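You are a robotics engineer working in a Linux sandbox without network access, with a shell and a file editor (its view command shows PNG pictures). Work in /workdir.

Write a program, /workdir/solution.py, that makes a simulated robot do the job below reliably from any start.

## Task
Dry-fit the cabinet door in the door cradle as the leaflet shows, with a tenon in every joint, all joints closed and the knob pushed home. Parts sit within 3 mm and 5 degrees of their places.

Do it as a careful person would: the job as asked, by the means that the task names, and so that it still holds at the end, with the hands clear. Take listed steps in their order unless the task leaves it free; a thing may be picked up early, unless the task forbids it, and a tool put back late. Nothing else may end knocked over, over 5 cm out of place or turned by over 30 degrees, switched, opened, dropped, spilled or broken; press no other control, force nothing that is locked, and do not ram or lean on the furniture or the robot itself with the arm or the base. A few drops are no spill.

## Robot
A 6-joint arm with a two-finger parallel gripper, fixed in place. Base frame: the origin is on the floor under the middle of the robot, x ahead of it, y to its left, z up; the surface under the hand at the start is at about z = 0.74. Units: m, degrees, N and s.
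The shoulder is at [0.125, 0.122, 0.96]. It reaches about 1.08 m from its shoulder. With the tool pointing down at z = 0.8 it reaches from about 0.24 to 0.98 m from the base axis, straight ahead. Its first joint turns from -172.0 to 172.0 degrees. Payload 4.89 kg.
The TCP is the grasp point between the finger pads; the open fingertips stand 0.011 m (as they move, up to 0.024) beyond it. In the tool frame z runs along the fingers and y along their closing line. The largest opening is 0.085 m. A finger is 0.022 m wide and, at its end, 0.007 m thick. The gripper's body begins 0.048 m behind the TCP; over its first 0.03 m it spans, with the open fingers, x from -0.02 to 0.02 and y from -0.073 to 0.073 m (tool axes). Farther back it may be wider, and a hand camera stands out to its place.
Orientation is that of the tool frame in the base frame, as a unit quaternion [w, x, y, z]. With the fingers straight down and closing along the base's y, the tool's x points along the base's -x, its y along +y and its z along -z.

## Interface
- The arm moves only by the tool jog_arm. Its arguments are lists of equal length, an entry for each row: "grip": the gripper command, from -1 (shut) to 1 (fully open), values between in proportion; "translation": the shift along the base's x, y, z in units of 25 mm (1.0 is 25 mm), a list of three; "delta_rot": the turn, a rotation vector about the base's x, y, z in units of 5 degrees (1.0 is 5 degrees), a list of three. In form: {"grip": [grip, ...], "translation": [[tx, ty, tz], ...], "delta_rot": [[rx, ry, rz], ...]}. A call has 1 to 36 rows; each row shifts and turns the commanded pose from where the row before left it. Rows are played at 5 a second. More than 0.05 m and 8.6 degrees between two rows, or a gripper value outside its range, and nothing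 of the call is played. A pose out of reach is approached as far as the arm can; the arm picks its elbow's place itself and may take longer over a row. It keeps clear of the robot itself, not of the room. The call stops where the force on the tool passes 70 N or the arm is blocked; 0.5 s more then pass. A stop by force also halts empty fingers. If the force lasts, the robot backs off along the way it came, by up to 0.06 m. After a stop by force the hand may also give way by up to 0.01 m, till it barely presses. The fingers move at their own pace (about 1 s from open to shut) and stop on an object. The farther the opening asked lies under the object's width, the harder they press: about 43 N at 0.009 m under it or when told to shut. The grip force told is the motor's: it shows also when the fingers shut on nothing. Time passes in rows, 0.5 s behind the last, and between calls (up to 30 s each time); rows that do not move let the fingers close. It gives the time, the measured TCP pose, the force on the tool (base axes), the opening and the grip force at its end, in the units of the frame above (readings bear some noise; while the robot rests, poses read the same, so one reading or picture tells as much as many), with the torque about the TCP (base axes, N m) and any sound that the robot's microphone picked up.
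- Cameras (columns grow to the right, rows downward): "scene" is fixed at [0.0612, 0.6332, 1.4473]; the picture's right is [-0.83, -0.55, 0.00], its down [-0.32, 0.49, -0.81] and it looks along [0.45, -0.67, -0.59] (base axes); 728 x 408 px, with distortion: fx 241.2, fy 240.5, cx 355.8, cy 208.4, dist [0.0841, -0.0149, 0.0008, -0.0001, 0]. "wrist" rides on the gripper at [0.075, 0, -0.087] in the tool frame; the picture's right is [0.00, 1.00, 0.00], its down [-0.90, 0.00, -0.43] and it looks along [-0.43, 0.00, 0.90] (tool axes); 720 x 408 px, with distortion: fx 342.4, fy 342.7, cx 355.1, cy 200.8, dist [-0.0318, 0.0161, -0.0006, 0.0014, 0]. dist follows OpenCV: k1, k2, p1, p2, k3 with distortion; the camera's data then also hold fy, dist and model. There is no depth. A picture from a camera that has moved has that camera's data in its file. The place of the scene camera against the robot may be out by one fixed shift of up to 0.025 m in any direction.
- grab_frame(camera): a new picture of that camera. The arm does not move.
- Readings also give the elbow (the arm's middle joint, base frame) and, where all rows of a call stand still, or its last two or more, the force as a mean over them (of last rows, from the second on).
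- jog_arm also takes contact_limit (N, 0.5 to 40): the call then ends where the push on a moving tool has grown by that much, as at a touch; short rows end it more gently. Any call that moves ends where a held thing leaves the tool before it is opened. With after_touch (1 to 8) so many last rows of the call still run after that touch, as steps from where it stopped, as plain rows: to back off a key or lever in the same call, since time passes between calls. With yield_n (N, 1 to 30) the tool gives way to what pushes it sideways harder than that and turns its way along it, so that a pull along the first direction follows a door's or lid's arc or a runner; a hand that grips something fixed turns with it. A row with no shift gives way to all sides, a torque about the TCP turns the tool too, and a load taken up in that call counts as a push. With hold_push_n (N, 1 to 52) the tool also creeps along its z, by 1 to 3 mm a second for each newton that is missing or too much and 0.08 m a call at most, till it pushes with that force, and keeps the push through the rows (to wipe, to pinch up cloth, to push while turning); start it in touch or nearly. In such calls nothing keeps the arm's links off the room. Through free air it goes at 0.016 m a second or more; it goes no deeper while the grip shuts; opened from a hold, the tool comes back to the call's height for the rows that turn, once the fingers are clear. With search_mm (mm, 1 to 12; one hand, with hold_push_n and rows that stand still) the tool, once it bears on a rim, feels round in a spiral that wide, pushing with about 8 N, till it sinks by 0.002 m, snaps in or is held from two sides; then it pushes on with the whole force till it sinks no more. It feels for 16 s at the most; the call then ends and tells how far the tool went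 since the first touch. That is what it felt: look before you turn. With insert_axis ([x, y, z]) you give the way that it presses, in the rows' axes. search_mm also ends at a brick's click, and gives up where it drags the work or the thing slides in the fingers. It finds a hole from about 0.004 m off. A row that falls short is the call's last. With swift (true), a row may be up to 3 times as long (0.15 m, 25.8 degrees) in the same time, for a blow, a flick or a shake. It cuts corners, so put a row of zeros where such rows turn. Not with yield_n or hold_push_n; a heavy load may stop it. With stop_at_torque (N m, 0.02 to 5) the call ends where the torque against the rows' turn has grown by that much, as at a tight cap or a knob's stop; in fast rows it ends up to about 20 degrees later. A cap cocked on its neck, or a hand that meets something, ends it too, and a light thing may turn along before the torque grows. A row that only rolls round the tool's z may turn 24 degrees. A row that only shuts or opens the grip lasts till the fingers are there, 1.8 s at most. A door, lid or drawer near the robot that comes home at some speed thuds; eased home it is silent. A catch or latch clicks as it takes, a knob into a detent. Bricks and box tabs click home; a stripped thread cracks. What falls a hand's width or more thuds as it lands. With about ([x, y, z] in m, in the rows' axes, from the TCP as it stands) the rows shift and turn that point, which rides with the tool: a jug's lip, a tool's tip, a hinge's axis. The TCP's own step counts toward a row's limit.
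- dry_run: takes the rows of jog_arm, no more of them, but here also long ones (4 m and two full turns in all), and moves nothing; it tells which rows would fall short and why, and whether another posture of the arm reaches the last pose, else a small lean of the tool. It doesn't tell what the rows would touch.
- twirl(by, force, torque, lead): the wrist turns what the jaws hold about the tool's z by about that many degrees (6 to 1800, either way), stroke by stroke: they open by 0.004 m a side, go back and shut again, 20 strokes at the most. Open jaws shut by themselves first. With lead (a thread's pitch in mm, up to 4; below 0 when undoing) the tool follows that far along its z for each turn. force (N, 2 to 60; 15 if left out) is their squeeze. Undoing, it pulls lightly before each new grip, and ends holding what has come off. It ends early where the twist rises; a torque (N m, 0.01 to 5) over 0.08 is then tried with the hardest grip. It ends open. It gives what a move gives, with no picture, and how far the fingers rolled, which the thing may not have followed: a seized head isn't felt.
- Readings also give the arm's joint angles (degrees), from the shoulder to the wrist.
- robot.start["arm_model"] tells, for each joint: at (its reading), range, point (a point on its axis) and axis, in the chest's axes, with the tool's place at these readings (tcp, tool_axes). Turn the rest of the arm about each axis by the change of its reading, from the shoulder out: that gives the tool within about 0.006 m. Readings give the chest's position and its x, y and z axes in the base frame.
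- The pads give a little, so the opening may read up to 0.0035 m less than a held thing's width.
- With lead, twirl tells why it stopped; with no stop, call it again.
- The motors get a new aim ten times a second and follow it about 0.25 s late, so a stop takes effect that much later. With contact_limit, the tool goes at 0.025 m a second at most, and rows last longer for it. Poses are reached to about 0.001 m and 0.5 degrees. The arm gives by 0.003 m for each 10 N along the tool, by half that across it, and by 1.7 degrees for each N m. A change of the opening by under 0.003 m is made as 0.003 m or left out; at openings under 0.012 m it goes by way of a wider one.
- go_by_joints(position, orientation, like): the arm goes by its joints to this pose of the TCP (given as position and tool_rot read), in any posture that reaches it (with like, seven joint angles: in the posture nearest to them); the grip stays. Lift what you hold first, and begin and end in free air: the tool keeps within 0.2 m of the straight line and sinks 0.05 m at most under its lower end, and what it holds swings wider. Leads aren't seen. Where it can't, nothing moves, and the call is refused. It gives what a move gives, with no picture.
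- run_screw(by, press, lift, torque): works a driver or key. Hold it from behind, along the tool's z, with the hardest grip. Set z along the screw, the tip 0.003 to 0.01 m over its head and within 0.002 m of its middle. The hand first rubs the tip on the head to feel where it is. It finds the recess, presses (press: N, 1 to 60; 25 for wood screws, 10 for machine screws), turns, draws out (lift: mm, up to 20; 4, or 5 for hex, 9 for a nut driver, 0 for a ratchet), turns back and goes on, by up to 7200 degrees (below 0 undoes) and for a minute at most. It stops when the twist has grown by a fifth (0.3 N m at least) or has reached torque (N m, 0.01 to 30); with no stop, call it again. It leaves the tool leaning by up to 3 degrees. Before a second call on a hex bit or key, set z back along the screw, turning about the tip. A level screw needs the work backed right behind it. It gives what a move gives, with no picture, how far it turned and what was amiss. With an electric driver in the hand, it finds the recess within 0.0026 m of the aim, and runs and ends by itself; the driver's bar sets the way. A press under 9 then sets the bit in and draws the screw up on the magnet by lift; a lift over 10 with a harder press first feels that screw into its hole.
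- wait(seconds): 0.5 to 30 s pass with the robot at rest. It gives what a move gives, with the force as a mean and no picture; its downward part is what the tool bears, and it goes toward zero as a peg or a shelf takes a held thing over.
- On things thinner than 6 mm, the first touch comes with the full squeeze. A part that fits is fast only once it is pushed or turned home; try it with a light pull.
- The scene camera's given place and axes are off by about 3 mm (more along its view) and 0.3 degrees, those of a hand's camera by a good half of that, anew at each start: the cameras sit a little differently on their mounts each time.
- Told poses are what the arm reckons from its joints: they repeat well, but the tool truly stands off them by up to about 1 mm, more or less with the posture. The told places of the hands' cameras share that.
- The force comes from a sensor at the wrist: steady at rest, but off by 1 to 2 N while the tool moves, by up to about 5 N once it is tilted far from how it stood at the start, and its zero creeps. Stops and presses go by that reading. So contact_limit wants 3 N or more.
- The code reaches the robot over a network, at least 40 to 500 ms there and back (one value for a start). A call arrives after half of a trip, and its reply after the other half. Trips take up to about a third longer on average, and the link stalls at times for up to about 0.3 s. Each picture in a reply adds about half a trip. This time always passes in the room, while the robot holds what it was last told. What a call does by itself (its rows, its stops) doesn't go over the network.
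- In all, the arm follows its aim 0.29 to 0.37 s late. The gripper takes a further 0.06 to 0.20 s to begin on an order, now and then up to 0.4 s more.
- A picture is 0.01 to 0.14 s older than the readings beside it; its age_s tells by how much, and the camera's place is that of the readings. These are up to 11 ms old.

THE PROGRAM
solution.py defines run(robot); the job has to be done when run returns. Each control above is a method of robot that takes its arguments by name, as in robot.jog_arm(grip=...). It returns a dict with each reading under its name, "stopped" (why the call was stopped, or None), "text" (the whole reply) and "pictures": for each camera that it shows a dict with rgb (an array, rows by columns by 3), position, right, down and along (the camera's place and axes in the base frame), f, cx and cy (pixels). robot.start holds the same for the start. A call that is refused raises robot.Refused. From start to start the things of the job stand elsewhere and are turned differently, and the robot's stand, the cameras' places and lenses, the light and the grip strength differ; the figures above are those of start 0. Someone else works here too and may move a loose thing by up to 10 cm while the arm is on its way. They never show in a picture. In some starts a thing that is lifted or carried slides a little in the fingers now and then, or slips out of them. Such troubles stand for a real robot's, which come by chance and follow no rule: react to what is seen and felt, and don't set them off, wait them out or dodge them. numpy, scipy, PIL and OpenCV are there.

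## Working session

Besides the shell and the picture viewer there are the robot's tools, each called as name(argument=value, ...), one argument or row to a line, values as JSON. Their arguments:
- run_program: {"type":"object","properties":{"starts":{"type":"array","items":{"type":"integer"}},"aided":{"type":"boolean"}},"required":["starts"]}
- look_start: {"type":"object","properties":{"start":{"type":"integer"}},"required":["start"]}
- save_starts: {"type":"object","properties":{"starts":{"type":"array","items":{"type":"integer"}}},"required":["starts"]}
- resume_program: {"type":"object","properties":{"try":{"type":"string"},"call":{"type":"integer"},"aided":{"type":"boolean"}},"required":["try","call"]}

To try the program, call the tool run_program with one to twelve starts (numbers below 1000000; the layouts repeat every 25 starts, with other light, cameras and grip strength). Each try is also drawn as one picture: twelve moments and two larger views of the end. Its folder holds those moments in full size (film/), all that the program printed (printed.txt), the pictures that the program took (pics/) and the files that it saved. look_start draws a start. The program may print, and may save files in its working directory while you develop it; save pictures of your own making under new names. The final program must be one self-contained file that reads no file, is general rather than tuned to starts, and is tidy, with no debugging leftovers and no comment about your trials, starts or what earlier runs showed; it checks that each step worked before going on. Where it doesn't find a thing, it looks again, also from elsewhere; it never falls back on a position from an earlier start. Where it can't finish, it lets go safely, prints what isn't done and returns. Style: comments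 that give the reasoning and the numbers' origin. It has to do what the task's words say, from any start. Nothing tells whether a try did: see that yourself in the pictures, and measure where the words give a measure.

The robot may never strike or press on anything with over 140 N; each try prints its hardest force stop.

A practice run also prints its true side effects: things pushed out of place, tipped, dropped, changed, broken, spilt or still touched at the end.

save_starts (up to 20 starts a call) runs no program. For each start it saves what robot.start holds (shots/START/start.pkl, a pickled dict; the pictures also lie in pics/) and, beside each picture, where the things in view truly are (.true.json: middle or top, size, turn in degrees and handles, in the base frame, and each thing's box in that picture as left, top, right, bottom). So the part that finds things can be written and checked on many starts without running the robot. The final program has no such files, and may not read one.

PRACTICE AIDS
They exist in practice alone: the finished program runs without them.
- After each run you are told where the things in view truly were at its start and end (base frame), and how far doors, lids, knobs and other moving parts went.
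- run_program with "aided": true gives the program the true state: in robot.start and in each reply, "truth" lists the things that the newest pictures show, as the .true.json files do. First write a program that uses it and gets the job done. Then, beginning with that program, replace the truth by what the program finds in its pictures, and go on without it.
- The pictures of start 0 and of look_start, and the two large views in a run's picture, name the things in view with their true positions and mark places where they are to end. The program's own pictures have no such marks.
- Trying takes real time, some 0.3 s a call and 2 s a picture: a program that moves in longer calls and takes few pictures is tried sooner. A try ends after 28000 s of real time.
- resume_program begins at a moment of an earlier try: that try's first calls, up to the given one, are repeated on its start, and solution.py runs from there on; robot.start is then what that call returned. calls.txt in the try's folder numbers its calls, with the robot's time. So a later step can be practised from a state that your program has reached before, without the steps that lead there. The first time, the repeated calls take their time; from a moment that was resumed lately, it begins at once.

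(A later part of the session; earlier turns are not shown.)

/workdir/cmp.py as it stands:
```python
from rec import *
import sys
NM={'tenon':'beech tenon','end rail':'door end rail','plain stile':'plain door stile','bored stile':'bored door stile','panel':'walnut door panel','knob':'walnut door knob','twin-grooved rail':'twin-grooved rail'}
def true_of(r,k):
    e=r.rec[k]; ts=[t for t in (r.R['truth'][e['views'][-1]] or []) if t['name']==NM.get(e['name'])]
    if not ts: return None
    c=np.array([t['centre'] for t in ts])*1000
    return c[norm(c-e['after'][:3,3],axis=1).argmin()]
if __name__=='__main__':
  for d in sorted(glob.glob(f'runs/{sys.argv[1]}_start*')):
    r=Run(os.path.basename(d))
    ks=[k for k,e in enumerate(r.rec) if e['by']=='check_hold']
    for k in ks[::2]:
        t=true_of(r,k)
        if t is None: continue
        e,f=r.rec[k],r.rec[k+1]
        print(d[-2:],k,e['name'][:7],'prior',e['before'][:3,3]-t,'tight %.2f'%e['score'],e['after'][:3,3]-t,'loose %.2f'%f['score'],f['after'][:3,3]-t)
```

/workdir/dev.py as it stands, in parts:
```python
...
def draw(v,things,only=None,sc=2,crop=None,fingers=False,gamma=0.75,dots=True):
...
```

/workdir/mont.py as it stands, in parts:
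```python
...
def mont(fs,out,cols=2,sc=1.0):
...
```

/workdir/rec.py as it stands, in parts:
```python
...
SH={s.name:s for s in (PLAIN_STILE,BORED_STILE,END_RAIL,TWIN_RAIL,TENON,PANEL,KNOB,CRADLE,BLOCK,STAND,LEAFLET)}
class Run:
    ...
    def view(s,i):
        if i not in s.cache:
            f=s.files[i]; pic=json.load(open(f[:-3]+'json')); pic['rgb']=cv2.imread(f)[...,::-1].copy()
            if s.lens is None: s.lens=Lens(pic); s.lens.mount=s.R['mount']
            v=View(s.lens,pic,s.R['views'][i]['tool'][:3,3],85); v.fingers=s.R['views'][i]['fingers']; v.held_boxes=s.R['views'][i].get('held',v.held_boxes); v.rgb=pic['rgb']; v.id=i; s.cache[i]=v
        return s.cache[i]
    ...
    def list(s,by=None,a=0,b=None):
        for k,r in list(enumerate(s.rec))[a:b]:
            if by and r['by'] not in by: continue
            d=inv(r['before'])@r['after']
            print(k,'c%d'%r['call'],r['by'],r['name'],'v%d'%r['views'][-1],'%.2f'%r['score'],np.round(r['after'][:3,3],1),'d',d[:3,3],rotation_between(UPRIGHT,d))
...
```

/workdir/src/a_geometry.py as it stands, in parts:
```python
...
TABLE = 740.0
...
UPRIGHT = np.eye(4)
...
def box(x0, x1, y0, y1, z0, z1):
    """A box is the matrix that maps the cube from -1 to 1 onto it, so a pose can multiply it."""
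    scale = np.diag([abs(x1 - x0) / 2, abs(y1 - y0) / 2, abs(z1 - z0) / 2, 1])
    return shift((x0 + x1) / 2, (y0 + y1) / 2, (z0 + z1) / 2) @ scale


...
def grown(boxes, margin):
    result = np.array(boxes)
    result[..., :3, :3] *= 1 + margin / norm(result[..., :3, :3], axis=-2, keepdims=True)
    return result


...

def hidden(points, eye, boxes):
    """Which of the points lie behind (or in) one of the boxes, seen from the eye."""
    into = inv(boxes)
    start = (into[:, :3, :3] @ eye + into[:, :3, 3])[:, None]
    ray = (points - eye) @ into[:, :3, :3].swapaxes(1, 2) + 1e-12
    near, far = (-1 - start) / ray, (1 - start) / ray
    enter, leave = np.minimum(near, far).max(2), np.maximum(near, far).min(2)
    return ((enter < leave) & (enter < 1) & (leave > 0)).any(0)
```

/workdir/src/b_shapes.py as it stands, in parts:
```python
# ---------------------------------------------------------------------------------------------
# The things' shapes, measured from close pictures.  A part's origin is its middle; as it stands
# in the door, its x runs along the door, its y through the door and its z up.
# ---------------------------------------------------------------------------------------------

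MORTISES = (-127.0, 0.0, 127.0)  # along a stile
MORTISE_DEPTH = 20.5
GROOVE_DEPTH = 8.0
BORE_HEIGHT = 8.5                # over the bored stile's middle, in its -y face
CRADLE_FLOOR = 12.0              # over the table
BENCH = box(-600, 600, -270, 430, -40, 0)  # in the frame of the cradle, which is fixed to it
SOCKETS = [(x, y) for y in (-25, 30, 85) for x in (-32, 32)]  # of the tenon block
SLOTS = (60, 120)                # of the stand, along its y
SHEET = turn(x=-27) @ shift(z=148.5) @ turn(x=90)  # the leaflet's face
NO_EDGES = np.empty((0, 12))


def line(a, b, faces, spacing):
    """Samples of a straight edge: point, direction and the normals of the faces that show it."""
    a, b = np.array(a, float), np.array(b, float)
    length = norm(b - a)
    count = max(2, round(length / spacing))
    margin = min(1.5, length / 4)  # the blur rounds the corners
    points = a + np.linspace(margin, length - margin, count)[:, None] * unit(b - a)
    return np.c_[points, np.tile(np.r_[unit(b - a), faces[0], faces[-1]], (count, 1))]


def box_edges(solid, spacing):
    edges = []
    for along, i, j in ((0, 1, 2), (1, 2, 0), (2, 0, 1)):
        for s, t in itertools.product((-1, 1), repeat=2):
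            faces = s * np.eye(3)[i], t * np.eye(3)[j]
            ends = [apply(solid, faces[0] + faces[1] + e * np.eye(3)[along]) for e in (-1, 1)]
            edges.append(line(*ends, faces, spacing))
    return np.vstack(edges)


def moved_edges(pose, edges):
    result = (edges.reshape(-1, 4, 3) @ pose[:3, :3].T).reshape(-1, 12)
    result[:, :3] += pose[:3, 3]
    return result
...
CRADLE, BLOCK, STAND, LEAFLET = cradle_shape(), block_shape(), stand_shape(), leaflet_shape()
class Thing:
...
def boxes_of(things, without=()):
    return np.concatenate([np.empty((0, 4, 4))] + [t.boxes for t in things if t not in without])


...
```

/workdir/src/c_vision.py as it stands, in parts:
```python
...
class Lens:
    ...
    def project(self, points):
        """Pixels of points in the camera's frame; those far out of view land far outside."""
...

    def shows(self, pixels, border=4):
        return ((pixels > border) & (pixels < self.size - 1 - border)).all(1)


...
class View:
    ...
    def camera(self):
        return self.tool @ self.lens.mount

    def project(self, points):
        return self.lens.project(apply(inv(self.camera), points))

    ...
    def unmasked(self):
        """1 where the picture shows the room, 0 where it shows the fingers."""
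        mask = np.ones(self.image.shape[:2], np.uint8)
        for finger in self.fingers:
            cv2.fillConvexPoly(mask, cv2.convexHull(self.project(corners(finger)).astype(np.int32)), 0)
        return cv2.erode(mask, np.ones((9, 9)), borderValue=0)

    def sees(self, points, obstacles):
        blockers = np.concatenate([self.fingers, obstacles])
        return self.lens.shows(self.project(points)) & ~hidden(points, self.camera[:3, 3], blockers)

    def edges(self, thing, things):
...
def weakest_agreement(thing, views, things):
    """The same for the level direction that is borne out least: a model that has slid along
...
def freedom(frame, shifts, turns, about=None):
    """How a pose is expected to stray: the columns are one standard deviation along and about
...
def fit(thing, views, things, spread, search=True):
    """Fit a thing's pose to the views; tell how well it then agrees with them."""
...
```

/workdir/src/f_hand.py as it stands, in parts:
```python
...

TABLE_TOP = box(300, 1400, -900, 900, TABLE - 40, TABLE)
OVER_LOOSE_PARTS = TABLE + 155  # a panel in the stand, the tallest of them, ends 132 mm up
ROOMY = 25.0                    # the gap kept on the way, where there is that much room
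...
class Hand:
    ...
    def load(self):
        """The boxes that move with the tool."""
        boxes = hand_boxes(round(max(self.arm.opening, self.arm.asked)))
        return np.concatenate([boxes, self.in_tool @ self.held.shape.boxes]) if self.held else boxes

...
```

View /workdir/pics/m1.png

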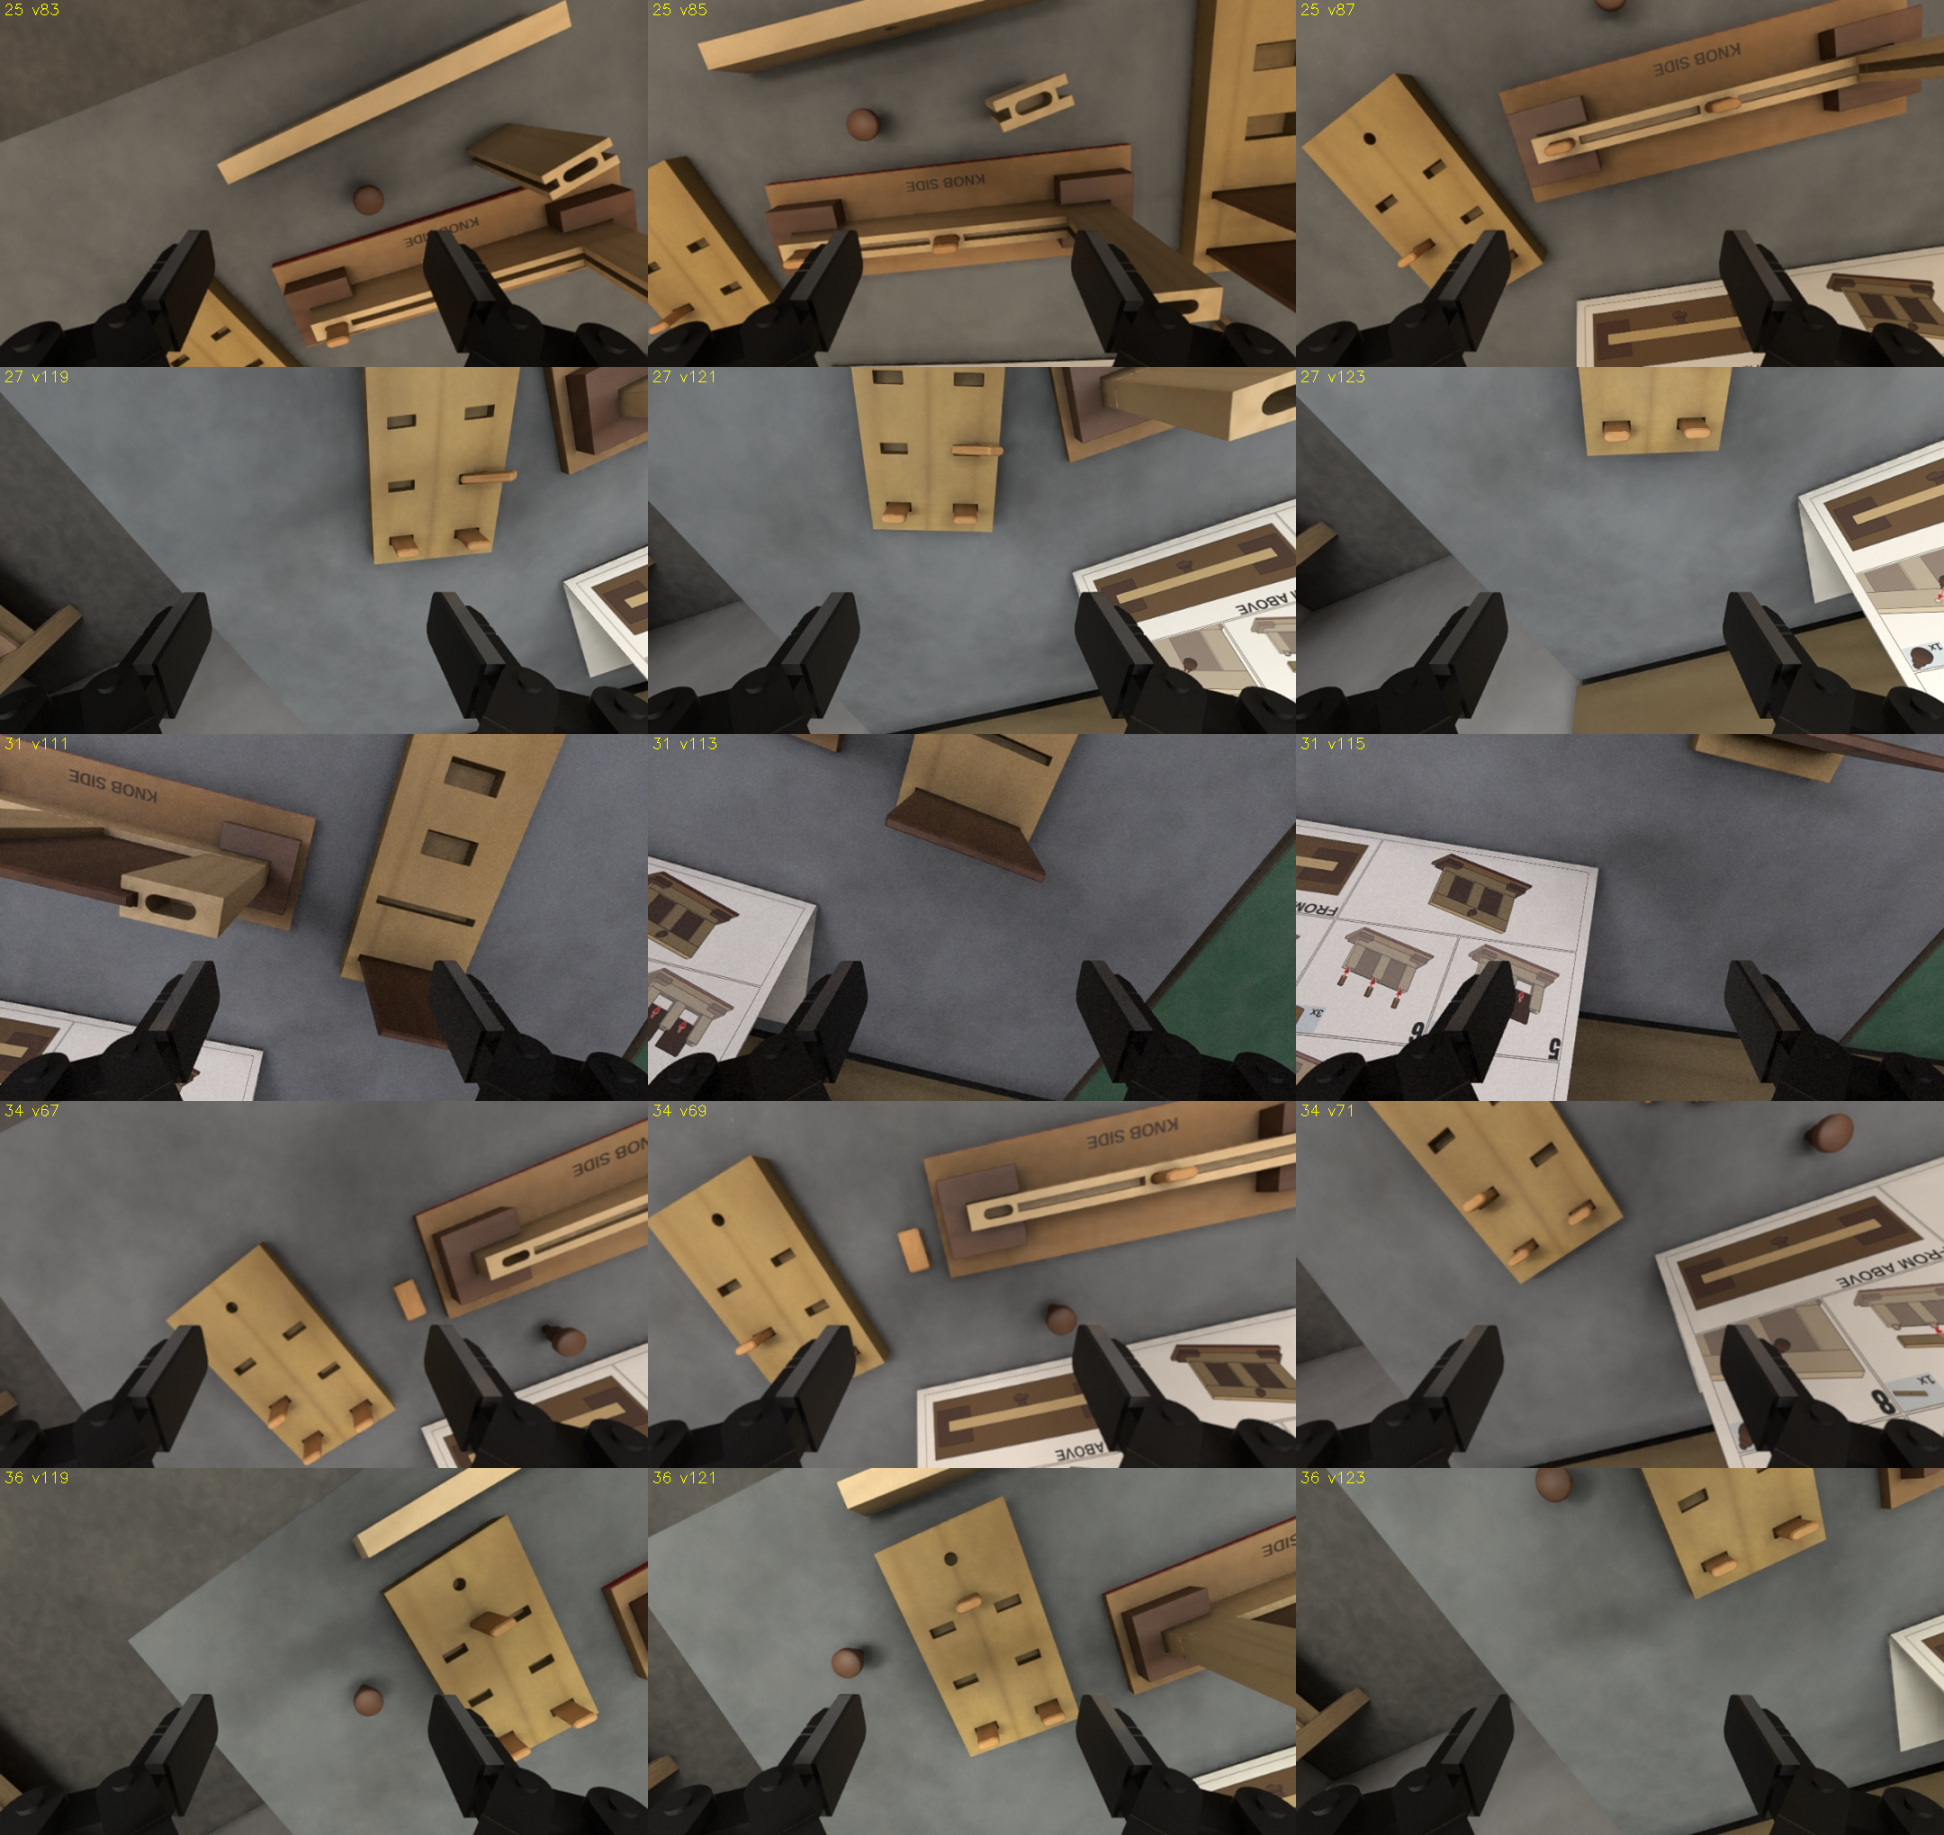

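```bash
cd /workdir; cat > moved.py <<'E'
import pickle,glob,sys,numpy as np
for d in sorted(sum([glob.glob(f'runs/{p}_start*') for p in sys.argv[1:]],[])):
    try: R=pickle.load(open(d+'/rec.pkl','rb'))
    except Exception: continue
    seen={}; out=[]
    for i,T in enumerate(R['truth']):
        for t in T or []:
            c=np.array(t['centre'])*1000
            if t['name'] in('beech tenon','walnut door panel'): continue
            L=seen.setdefault(t['name'],[])
            if not any(np.linalg.norm(c-p)<4 for p in L):
                if L and abs(c[2]-L[0][2])<3 and (len(L)>1 or 'end rail' not in t['name']): out.append((R['views'][i]['call'],t['name'],c.round().tolist(),'was',L[0].round().tolist()))
                L.append(c)
    print(d,len(R['truth']),out[:3])
E
python3 moved.py 012 022 023 025; tail -5 runs/025_start27/calls.txt | cut -c1-300
```

```text
runs/022_start26 90 []
runs/022_start27 54 []
runs/022_start50 78 []
runs/023_start26 76 []
runs/023_start28 152 []
runs/023_start29 152 []
runs/023_start30 128 []
runs/023_start31 57 []
runs/023_start33 128 []
runs/025_start25 88 [(437, 'twin-grooved rail', [602.0, -29.0, 795.0], 'was', [551.0, 352.0, 795.0])]
runs/025_start26 183 []
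runs/025_start27 124 []
runs/025_start30 134 []
runs/025_start31 116 []
runs/025_start32 47 []
runs/025_start34 72 []
runs/025_start35 182 []
runs/025_start36 124 []
663 1010.7 s jog_arm
664 1011.0 s grab_frame
665 1014.3 s jog_arm
666 1016.3 s jog_arm
667 1016.5 s grab_frame
```

```bash
cd /workdir; ls shots shots/0 shots/0/pics; cat > moved2.py <<'E'
import pickle,glob,sys,json,numpy as np
for d in sorted(sum([glob.glob(f'runs/{p}_start*') for p in sys.argv[1:]],[])):
    try: R=pickle.load(open(d+'/rec.pkl','rb'))
    except Exception: continue
    s=int(d.split('start')[1])%25
    f=glob.glob(f'shots/{s}/pics/*scene*true.json')+glob.glob(f'shots/{s+25}/pics/*scene*true.json')
    if not f: print(d,'no shot'); continue
    T0=json.load(open(f[0])); T0=T0 if isinstance(T0,list) else T0.get('things',T0)
    out={}
    for i,T in enumerate(R['truth'][:30]):
        for t in T or []:
            c=np.array(t['centre'])*1000
            ds=[np.linalg.norm(c-np.array(u['centre'])*1000) for u in T0 if u['name']==t['name']]
            if ds and min(ds)>4 and 'tenon' not in t['name'] : out.setdefault(t['name'],(i,round(min(ds))))
    print(d,out)
E
python3 moved2.py 022 023 025
```

```text
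shots:
0
1
10
11
2
3
4
5
6
7
8
9

shots/0:
pics
start.pkl

shots/0/pics:
000_scene.json
000_scene.png
000_scene.true.json
000_wrist.json
000_wrist.png
000_wrist.true.json
runs/022_start26 {}
runs/022_start27 {}
runs/022_start50 {}
runs/023_start26 {}
runs/023_start28 {}
runs/023_start29 {}
runs/023_start30 {}
runs/023_start31 {}
runs/023_start33 {}
runs/025_start25 {}
runs/025_start26 {}
runs/025_start27 {}
runs/025_start30 {}
runs/025_start31 {}
runs/025_start32 {}
runs/025_start34 {}
runs/025_start35 {}
runs/025_start36 {}
```

```bash
cd /workdir; python3 - <<'E'
import re
p='src/a_geometry.py'; s=open(p).read()
old=s[s.index('def hidden(points, eye, boxes):'):]
new='''def first_hit(eye, rays, boxes):
    """After how many of its lengths each ray from the eye meets a box; inf if it meets none."""
    into = inv(boxes)
    start = (into[:, :3, :3] @ eye + into[:, :3, 3])[:, None]
    rays = rays @ into[:, :3, :3].swapaxes(1, 2) + 1e-12
    near, far = (-1 - start) / rays, (1 - start) / rays
    enter, leave = np.minimum(near, far).max(2), np.maximum(near, far).min(2)
    return np.where((enter < leave) & (leave > 0), enter, np.inf).min(0)


'''
open(p,'w').write(s.replace(old,new))
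p='src/c_vision.py'; s=open(p).read()
s=s.replace('''        blockers = np.concatenate([self.fingers, obstacles])
        return self.lens.shows(self.project(points)) & ~hidden(points, self.camera[:3, 3], blockers)
''','''        eye, blockers = self.camera[:3, 3], np.concatenate([self.fingers, obstacles])
        return self.lens.shows(self.project(points)) & (first_hit(eye, points - eye, blockers) >= 1)
''')
s=s.replace('''    def shows(self, pixels, border=4):''','''    def rays(self, pixels):
        """The way back: for each pixel, the point at depth 1."""
        points = np.c_[(pixels - self.centre) / self.focal, np.ones(len(pixels))]
        for _ in range(3):
            points[:, :2] += (pixels - self.project(points)) / self.focal
        return points

    def shows(self, pixels, border=4):''')
open(p,'w').write(s)
p='src/d_search.py'; s=open(p).read()
s+='''# ---------------------------------------------------------------------------------------------
# Finding a stray part, which may lie or lean any way: by the edges that no known thing explains
# ---------------------------------------------------------------------------------------------

class Traces:
    """For each pixel of a view: how far the nearest unexplained edge is, by its direction, and
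    how deep the known room lies behind it (0 where the picture can tell nothing new)."""

    DIRECTIONS = 8

    def __init__(self, view, things, bench):
        self.view = view
        size = view.lens.size
        pixels = np.mgrid[1.5:size[1]:4, 1.5:size[0]:4][::-1].reshape(2, -1).T
        eye, rays = view.camera[:3, 3], view.lens.rays(pixels) @ view.camera[:3, :3].T
        leaflet = [thing for thing in things if thing.shape is LEAFLET]
        depth = first_hit(eye, rays, np.concatenate([[bench], boxes_of(things)]))
        depth[first_hit(eye, rays, grown(boxes_of(leaflet), 8)) <= depth] = 0  # its print, and the floor
        self.depth = cv2.resize(depth.reshape(size[::-1] // 4), tuple(size), interpolation=cv2.INTER_NEAREST)
        telling = view.unmasked()
        for thing in things:
            edges = view.edges(thing, things)
            ends = np.stack([view.project(edges[:, :3] + d * edges[:, 3:]) for d in (-3, 3)], 1)
            cv2.polylines(telling, np.rint(ends).astype(np.int32), False, 0, 3)
        self.depth *= telling

        # Sobel's operator gives eight times the slope; an edge must stand out 2.5 times the grain.
        dx, dy = (cv2.Sobel(view.image, -1, *order) / view.grain for order in ((1, 0), (0, 1)))
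        edges = cv2.Canny(*((10 * d).astype(np.int16) for d in (dx, dy)), 50, 75, L2gradient=True)
        edges = (edges > 0) & (self.depth > 0)
        doubled = np.angle(((dx + 1j * dy) ** 2).sum(2))
        self.distance = np.array([
            cv2.distanceTransform(np.uint8(~edges | (np.cos(doubled - angle) < 0.75)), cv2.DIST_L2, 3)
            for angle in np.arange(self.DIRECTIONS) * 2 * np.pi / self.DIRECTIONS])

    def evidence(self, edges, poses, blur):
        """For each pose: edges that show add to it, missing ones take away; `blur` is in mm."""
        poses = inv(self.view.camera) @ poses
        points = edges[:, :3] @ poses[:, :3, :3].swapaxes(1, 2) + poses[:, None, :3, 3]
        eyes = -(poses[:, None, :3, 3] @ poses[:, :3, :3])[:, 0]
        facing = np.maximum(*(eyes @ normal.T - (edges[:, :3] * normal).sum(1) for normal in (edges[:, 6:9], edges[:, 9:])))
        pixels = self.view.lens.project(points.reshape(-1, 3))
        u, v = np.clip(np.rint(pixels).astype(int), 0, self.view.lens.size - 1).T.reshape(2, len(poses), -1)
        across = np.cross(points, edges[:, 3:6] @ poses[:, :3, :3].swapaxes(1, 2))
        direction = np.rint(np.arctan2(across[..., 1], across[..., 0]) / np.pi * self.DIRECTIONS).astype(int)
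        miss = self.distance[direction % self.DIRECTIONS, v, u] * points[..., 2] / self.view.lens.focal[0]
        shown = (facing > 0) & (points[..., 2] < self.depth[v, u] + 3)
        return (shown * (np.exp(-0.5 * (miss / blur) ** 2) - 0.3)).mean(1)


def hunt(shape, traces, things, spot, scatter):
    """The pose near `spot` in which a shape's boxes best explain the traces.  Many random poses
    are dropped onto what is known to be there; the best of them breed, with ever less change."""
    random = np.random.default_rng(0)
    edges = np.vstack([box_edges(solid, shape.half.max() / 4) for solid in shape.boxes])
    ground = np.concatenate([[TABLE_TOP], boxes_of(things)])
    cells = np.c_[np.mgrid[-450:451:3, -450:451:3].reshape(2, -1).T + spot[:2], np.zeros(301 ** 2)]
    sky = np.r_[spot[:2], 1e6]
    relief = np.concatenate([sky[2] * (1 - first_hit(sky, part - sky, ground)) for part in np.array_split(cells, 10)])
    relief = np.maximum(relief, TABLE).reshape(301, 301)
    square = Rotation.create_group("O")

    def dropped(places):
        """Half of them rest on a face, the others on an edge."""
        count = len(places)
        angles = np.c_[random.uniform(0, 45, count) * random.integers(2, size=count), random.uniform(0, 360, count)]
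        poses = np.tile(UPRIGHT, (count, 1, 1))
        poses[:, :3, :3] = (Rotation.from_euler("xz", angles, degrees=True) * square[random.integers(24, size=count)]).as_matrix()
        points = edges[:, :3] @ poses[:, :3, :3].swapaxes(1, 2)
        i, j = np.clip((points[..., :2] + (places - spot[:2])[:, None]) / 3 + 150.5, 0, 300).astype(int).T
        poses[:, :3, 3] = np.c_[places, (relief[i, j].T - points[..., 2]).max(1)]
        return poses

    def changed(poses, blur):
        size = random.uniform(0.2, 1.5, (len(poses), 1)) * blur
        twists = Rotation.from_rotvec(size * random.normal(size=(len(poses), 3)) / np.roll(shape.half, 1).clip(np.roll(shape.half, 2)))
        poses[:, :3, 3] += (poses[:, :3, :3] @ (size * random.normal(size=(len(poses), 3)) * (1 + shape.half / 60))[..., None])[..., 0]
        poses[:, :3, :3] = poses[:, :3, :3] @ twists.as_matrix()
        return poses

    poses = dropped(spot[:2] + scatter * random.normal(size=(30000, 2)))
    for blur in (6, 6, 5, 5, 4, 4, 3, 3, 2.5, 2, 2, 1.5, 1.5, 1.2):
        scores = np.concatenate([sum(trace.evidence(edges, batch, blur) for trace in traces)
                                 for batch in np.array_split(poses, len(poses) // 1000)])
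        best = poses[np.argsort(-scores)[:int(12 * blur ** 2)]]
        parents = best[random.integers(len(best), size=4000)]
        poses = np.concatenate([best, changed(parents[:3000], blur / 2),
                                dropped(parents[3000:, :2, 3] + shape.half.mean() / 3 * random.normal(size=(1000, 2)))])
    return best[0], scores.max() / len(traces)


'''
open(p,'w').write(s)
p='src/f_hand.py'; s=open(p).read()
s=s.replace("TABLE_TOP = box(300, 1400, -900, 900, TABLE - 40, TABLE)\n","")
open(p,'w').write(s)
p='src/b_shapes.py'; s=open(p).read()
s=s.replace("BENCH = box(","TABLE_TOP = box(300, 1400, -900, 900, TABLE - 40, TABLE)  # wherever the bench may be\nBENCH = box(")
open(p,'w').write(s)
E
cat > t6.py <<'E'
from cmp import *
import re
ims=[]
for s in map(int,sys.argv[1:]):
    r=Run(f'025_start{s}'); n=len(r.R['views'])
    l=[l for l in open(r.d+'/log.txt') if ' fell ' in l][0]
    name=re.search(r'fell (.*) \[',l).group(1); spot=np.array(list(map(float,re.search(r'\[(.*)\]',l).group(1).split())))
    T=[Thing(SH[a],p) for a,p in r.R['things']]; cr=[t for t in T if t.shape is CRADLE][0]
    V=[r.view(i) for i in range(n-5,n)]
    t0=time.time(); tr=[Traces(v,T,cr.pose@BENCH) for v in V]; t1=time.time()
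    p,sc=hunt(SH[name],tr,T,spot,90); t2=time.time()
    th=Thing(SH[name],p); a=fit(th,V,T,freedom(UPRIGHT,[1.5]*3,[3]*3))
    c=np.array([t['centre'] for TT in r.R['truth'][-5:] for t in TT if t['name']==NM[name]])*1000; c=c[norm(c-th.place,axis=1).argmin()]
    print(s,name,'t %.1f %.1f'%(t1-t0,t2-t1),'score %.3f'%sc,'coarse',p[:3,3]-c,'fit',th.place-c,th.pose[2,:3],'%.2f %.2f'%(a,weakest_agreement(th,V,T)))
    for k in (0,2):
        im=draw(V[k],T,[th],sc=1); e=tr[k].distance.min(0)==0; im[tr[k].depth==0]//=2; im[e]=(255,255,0); ims.append(im)
mont(ims,'pics/m1.png',2,1)
E
python3 t6.py 25 27 31 34 36
```

```text
25 twin-grooved rail t 0.7 2.4 score 0.136 coarse [ 54.08 -66.13 -31.1 ] fit [ 52.71 -66.92 -30.85] [-0.28  0.94  0.19] 0.16 0.11
27 tenon t 0.7 2.5 score 0.173 coarse [ 95.28 -48.18 -24.43] fit [ 93.99 -49.18 -25.27] [-0.64 -0.43 -0.63] 0.09 0.07
31 panel t 0.7 3.0 score 0.244 coarse [ 92.84 -15.52  -9.59] fit [ 92.45 -15.33  -9.01] [-0.01 -0.76  0.65] 0.13 0.12
34 tenon t 0.6 2.4 score 0.194 coarse [75.66 82.08 24.88] fit [76.58 83.41 25.27] [-0.41  0.22  0.88] 0.13 0.11
36 tenon t 0.6 2.4 score 0.194 coarse [-33.35  31.69   9.53] fit [-32.64  29.89  10.69] [-0.9   0.15 -0.41] 0.21 0.15
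```

View /workdir/pics/m1.png

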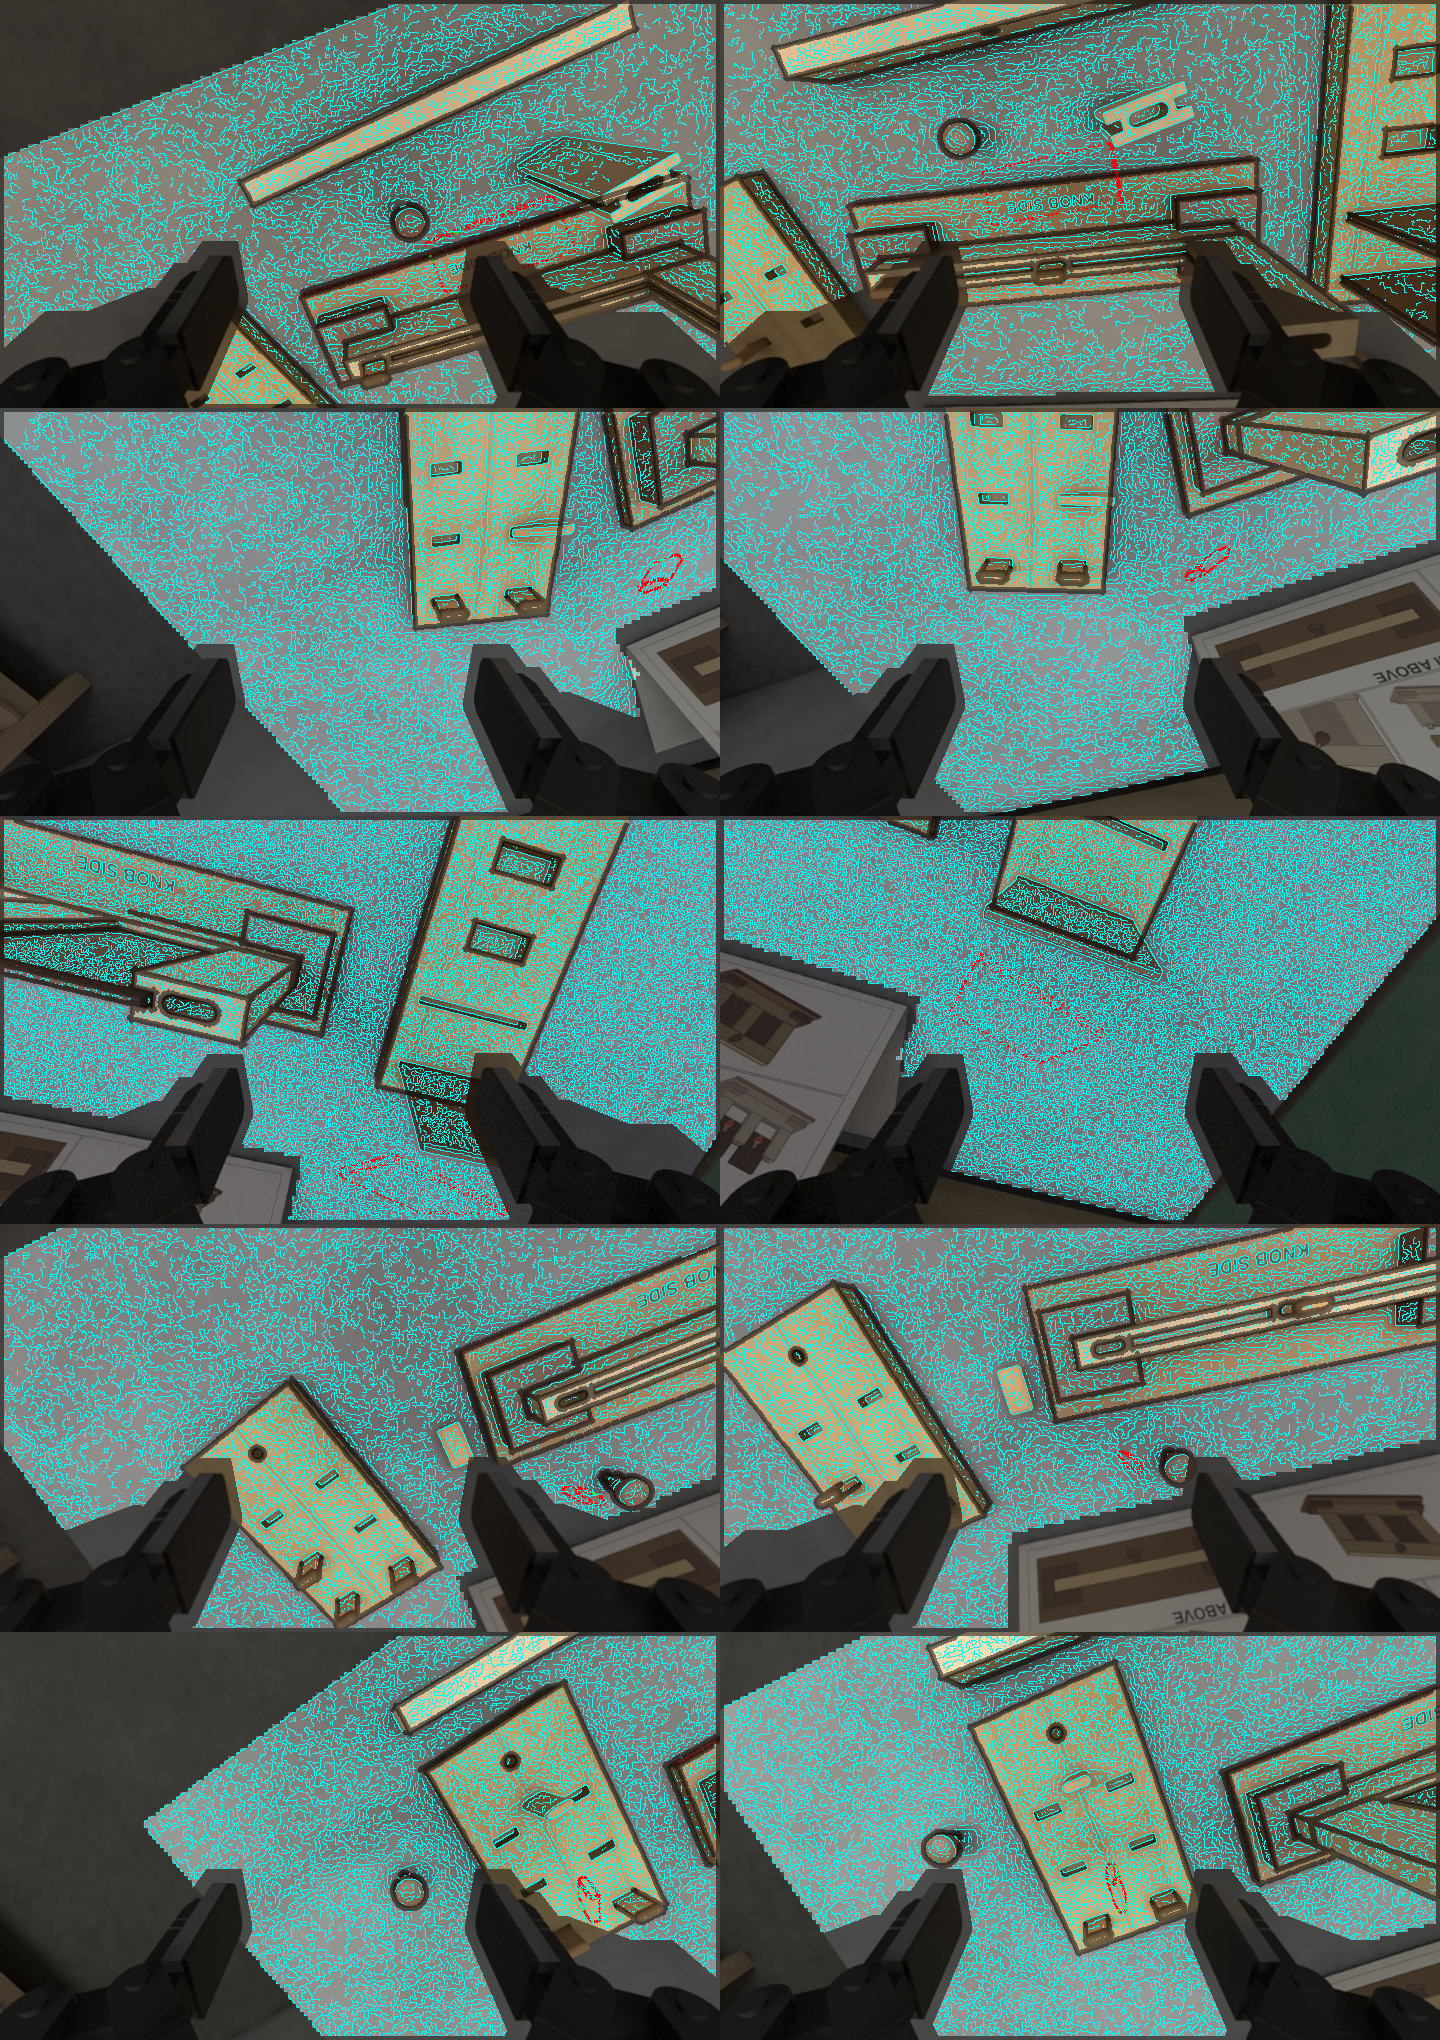

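```bash
cd /workdir; sed -i 's/, 50, 75, L2gradient/, 130, 200, L2gradient/' src/d_search.py; python3 t6.py 25 27 31 34 36; python3 - <<'E'
import cv2
im=cv2.imread('/workdir/pics/m1.png'); cv2.imwrite('/workdir/pics/m1.png',cv2.resize(im,None,fx=0.8,fy=0.8,interpolation=cv2.INTER_AREA))
E
```

```text
25 twin-grooved rail t 0.7 2.4 score 0.229 coarse [ 0.51 -0.3  -0.1 ] fit [ 0.5  -0.39 -0.1 ] [ 0. -0. -1.] 0.87 0.85
27 tenon t 0.6 2.4 score 0.197 coarse [-4.86 -2.95  7.36] fit [-5.09 -3.12  7.39] [0.28 0.28 0.92] 0.60 0.53
31 panel t 0.7 3.0 score 0.153 coarse [ 0.26  0.27 -2.26] fit [0.26 0.3  0.07] [-0.    0.04 -1.  ] 0.75 0.73
34 tenon t 0.7 2.7 score 0.174 coarse [-0.42 -0.07 -0.89] fit [-0.62 -1.46  1.89] [ 0.31 -0.95  0.  ] 0.61 0.45
36 tenon t 0.7 2.6 score 0.146 coarse [ 0.55 -1.58 -0.85] fit [ 0.22  0.31 -0.29] [ 0. -0.  1.] 0.83 0.81
```

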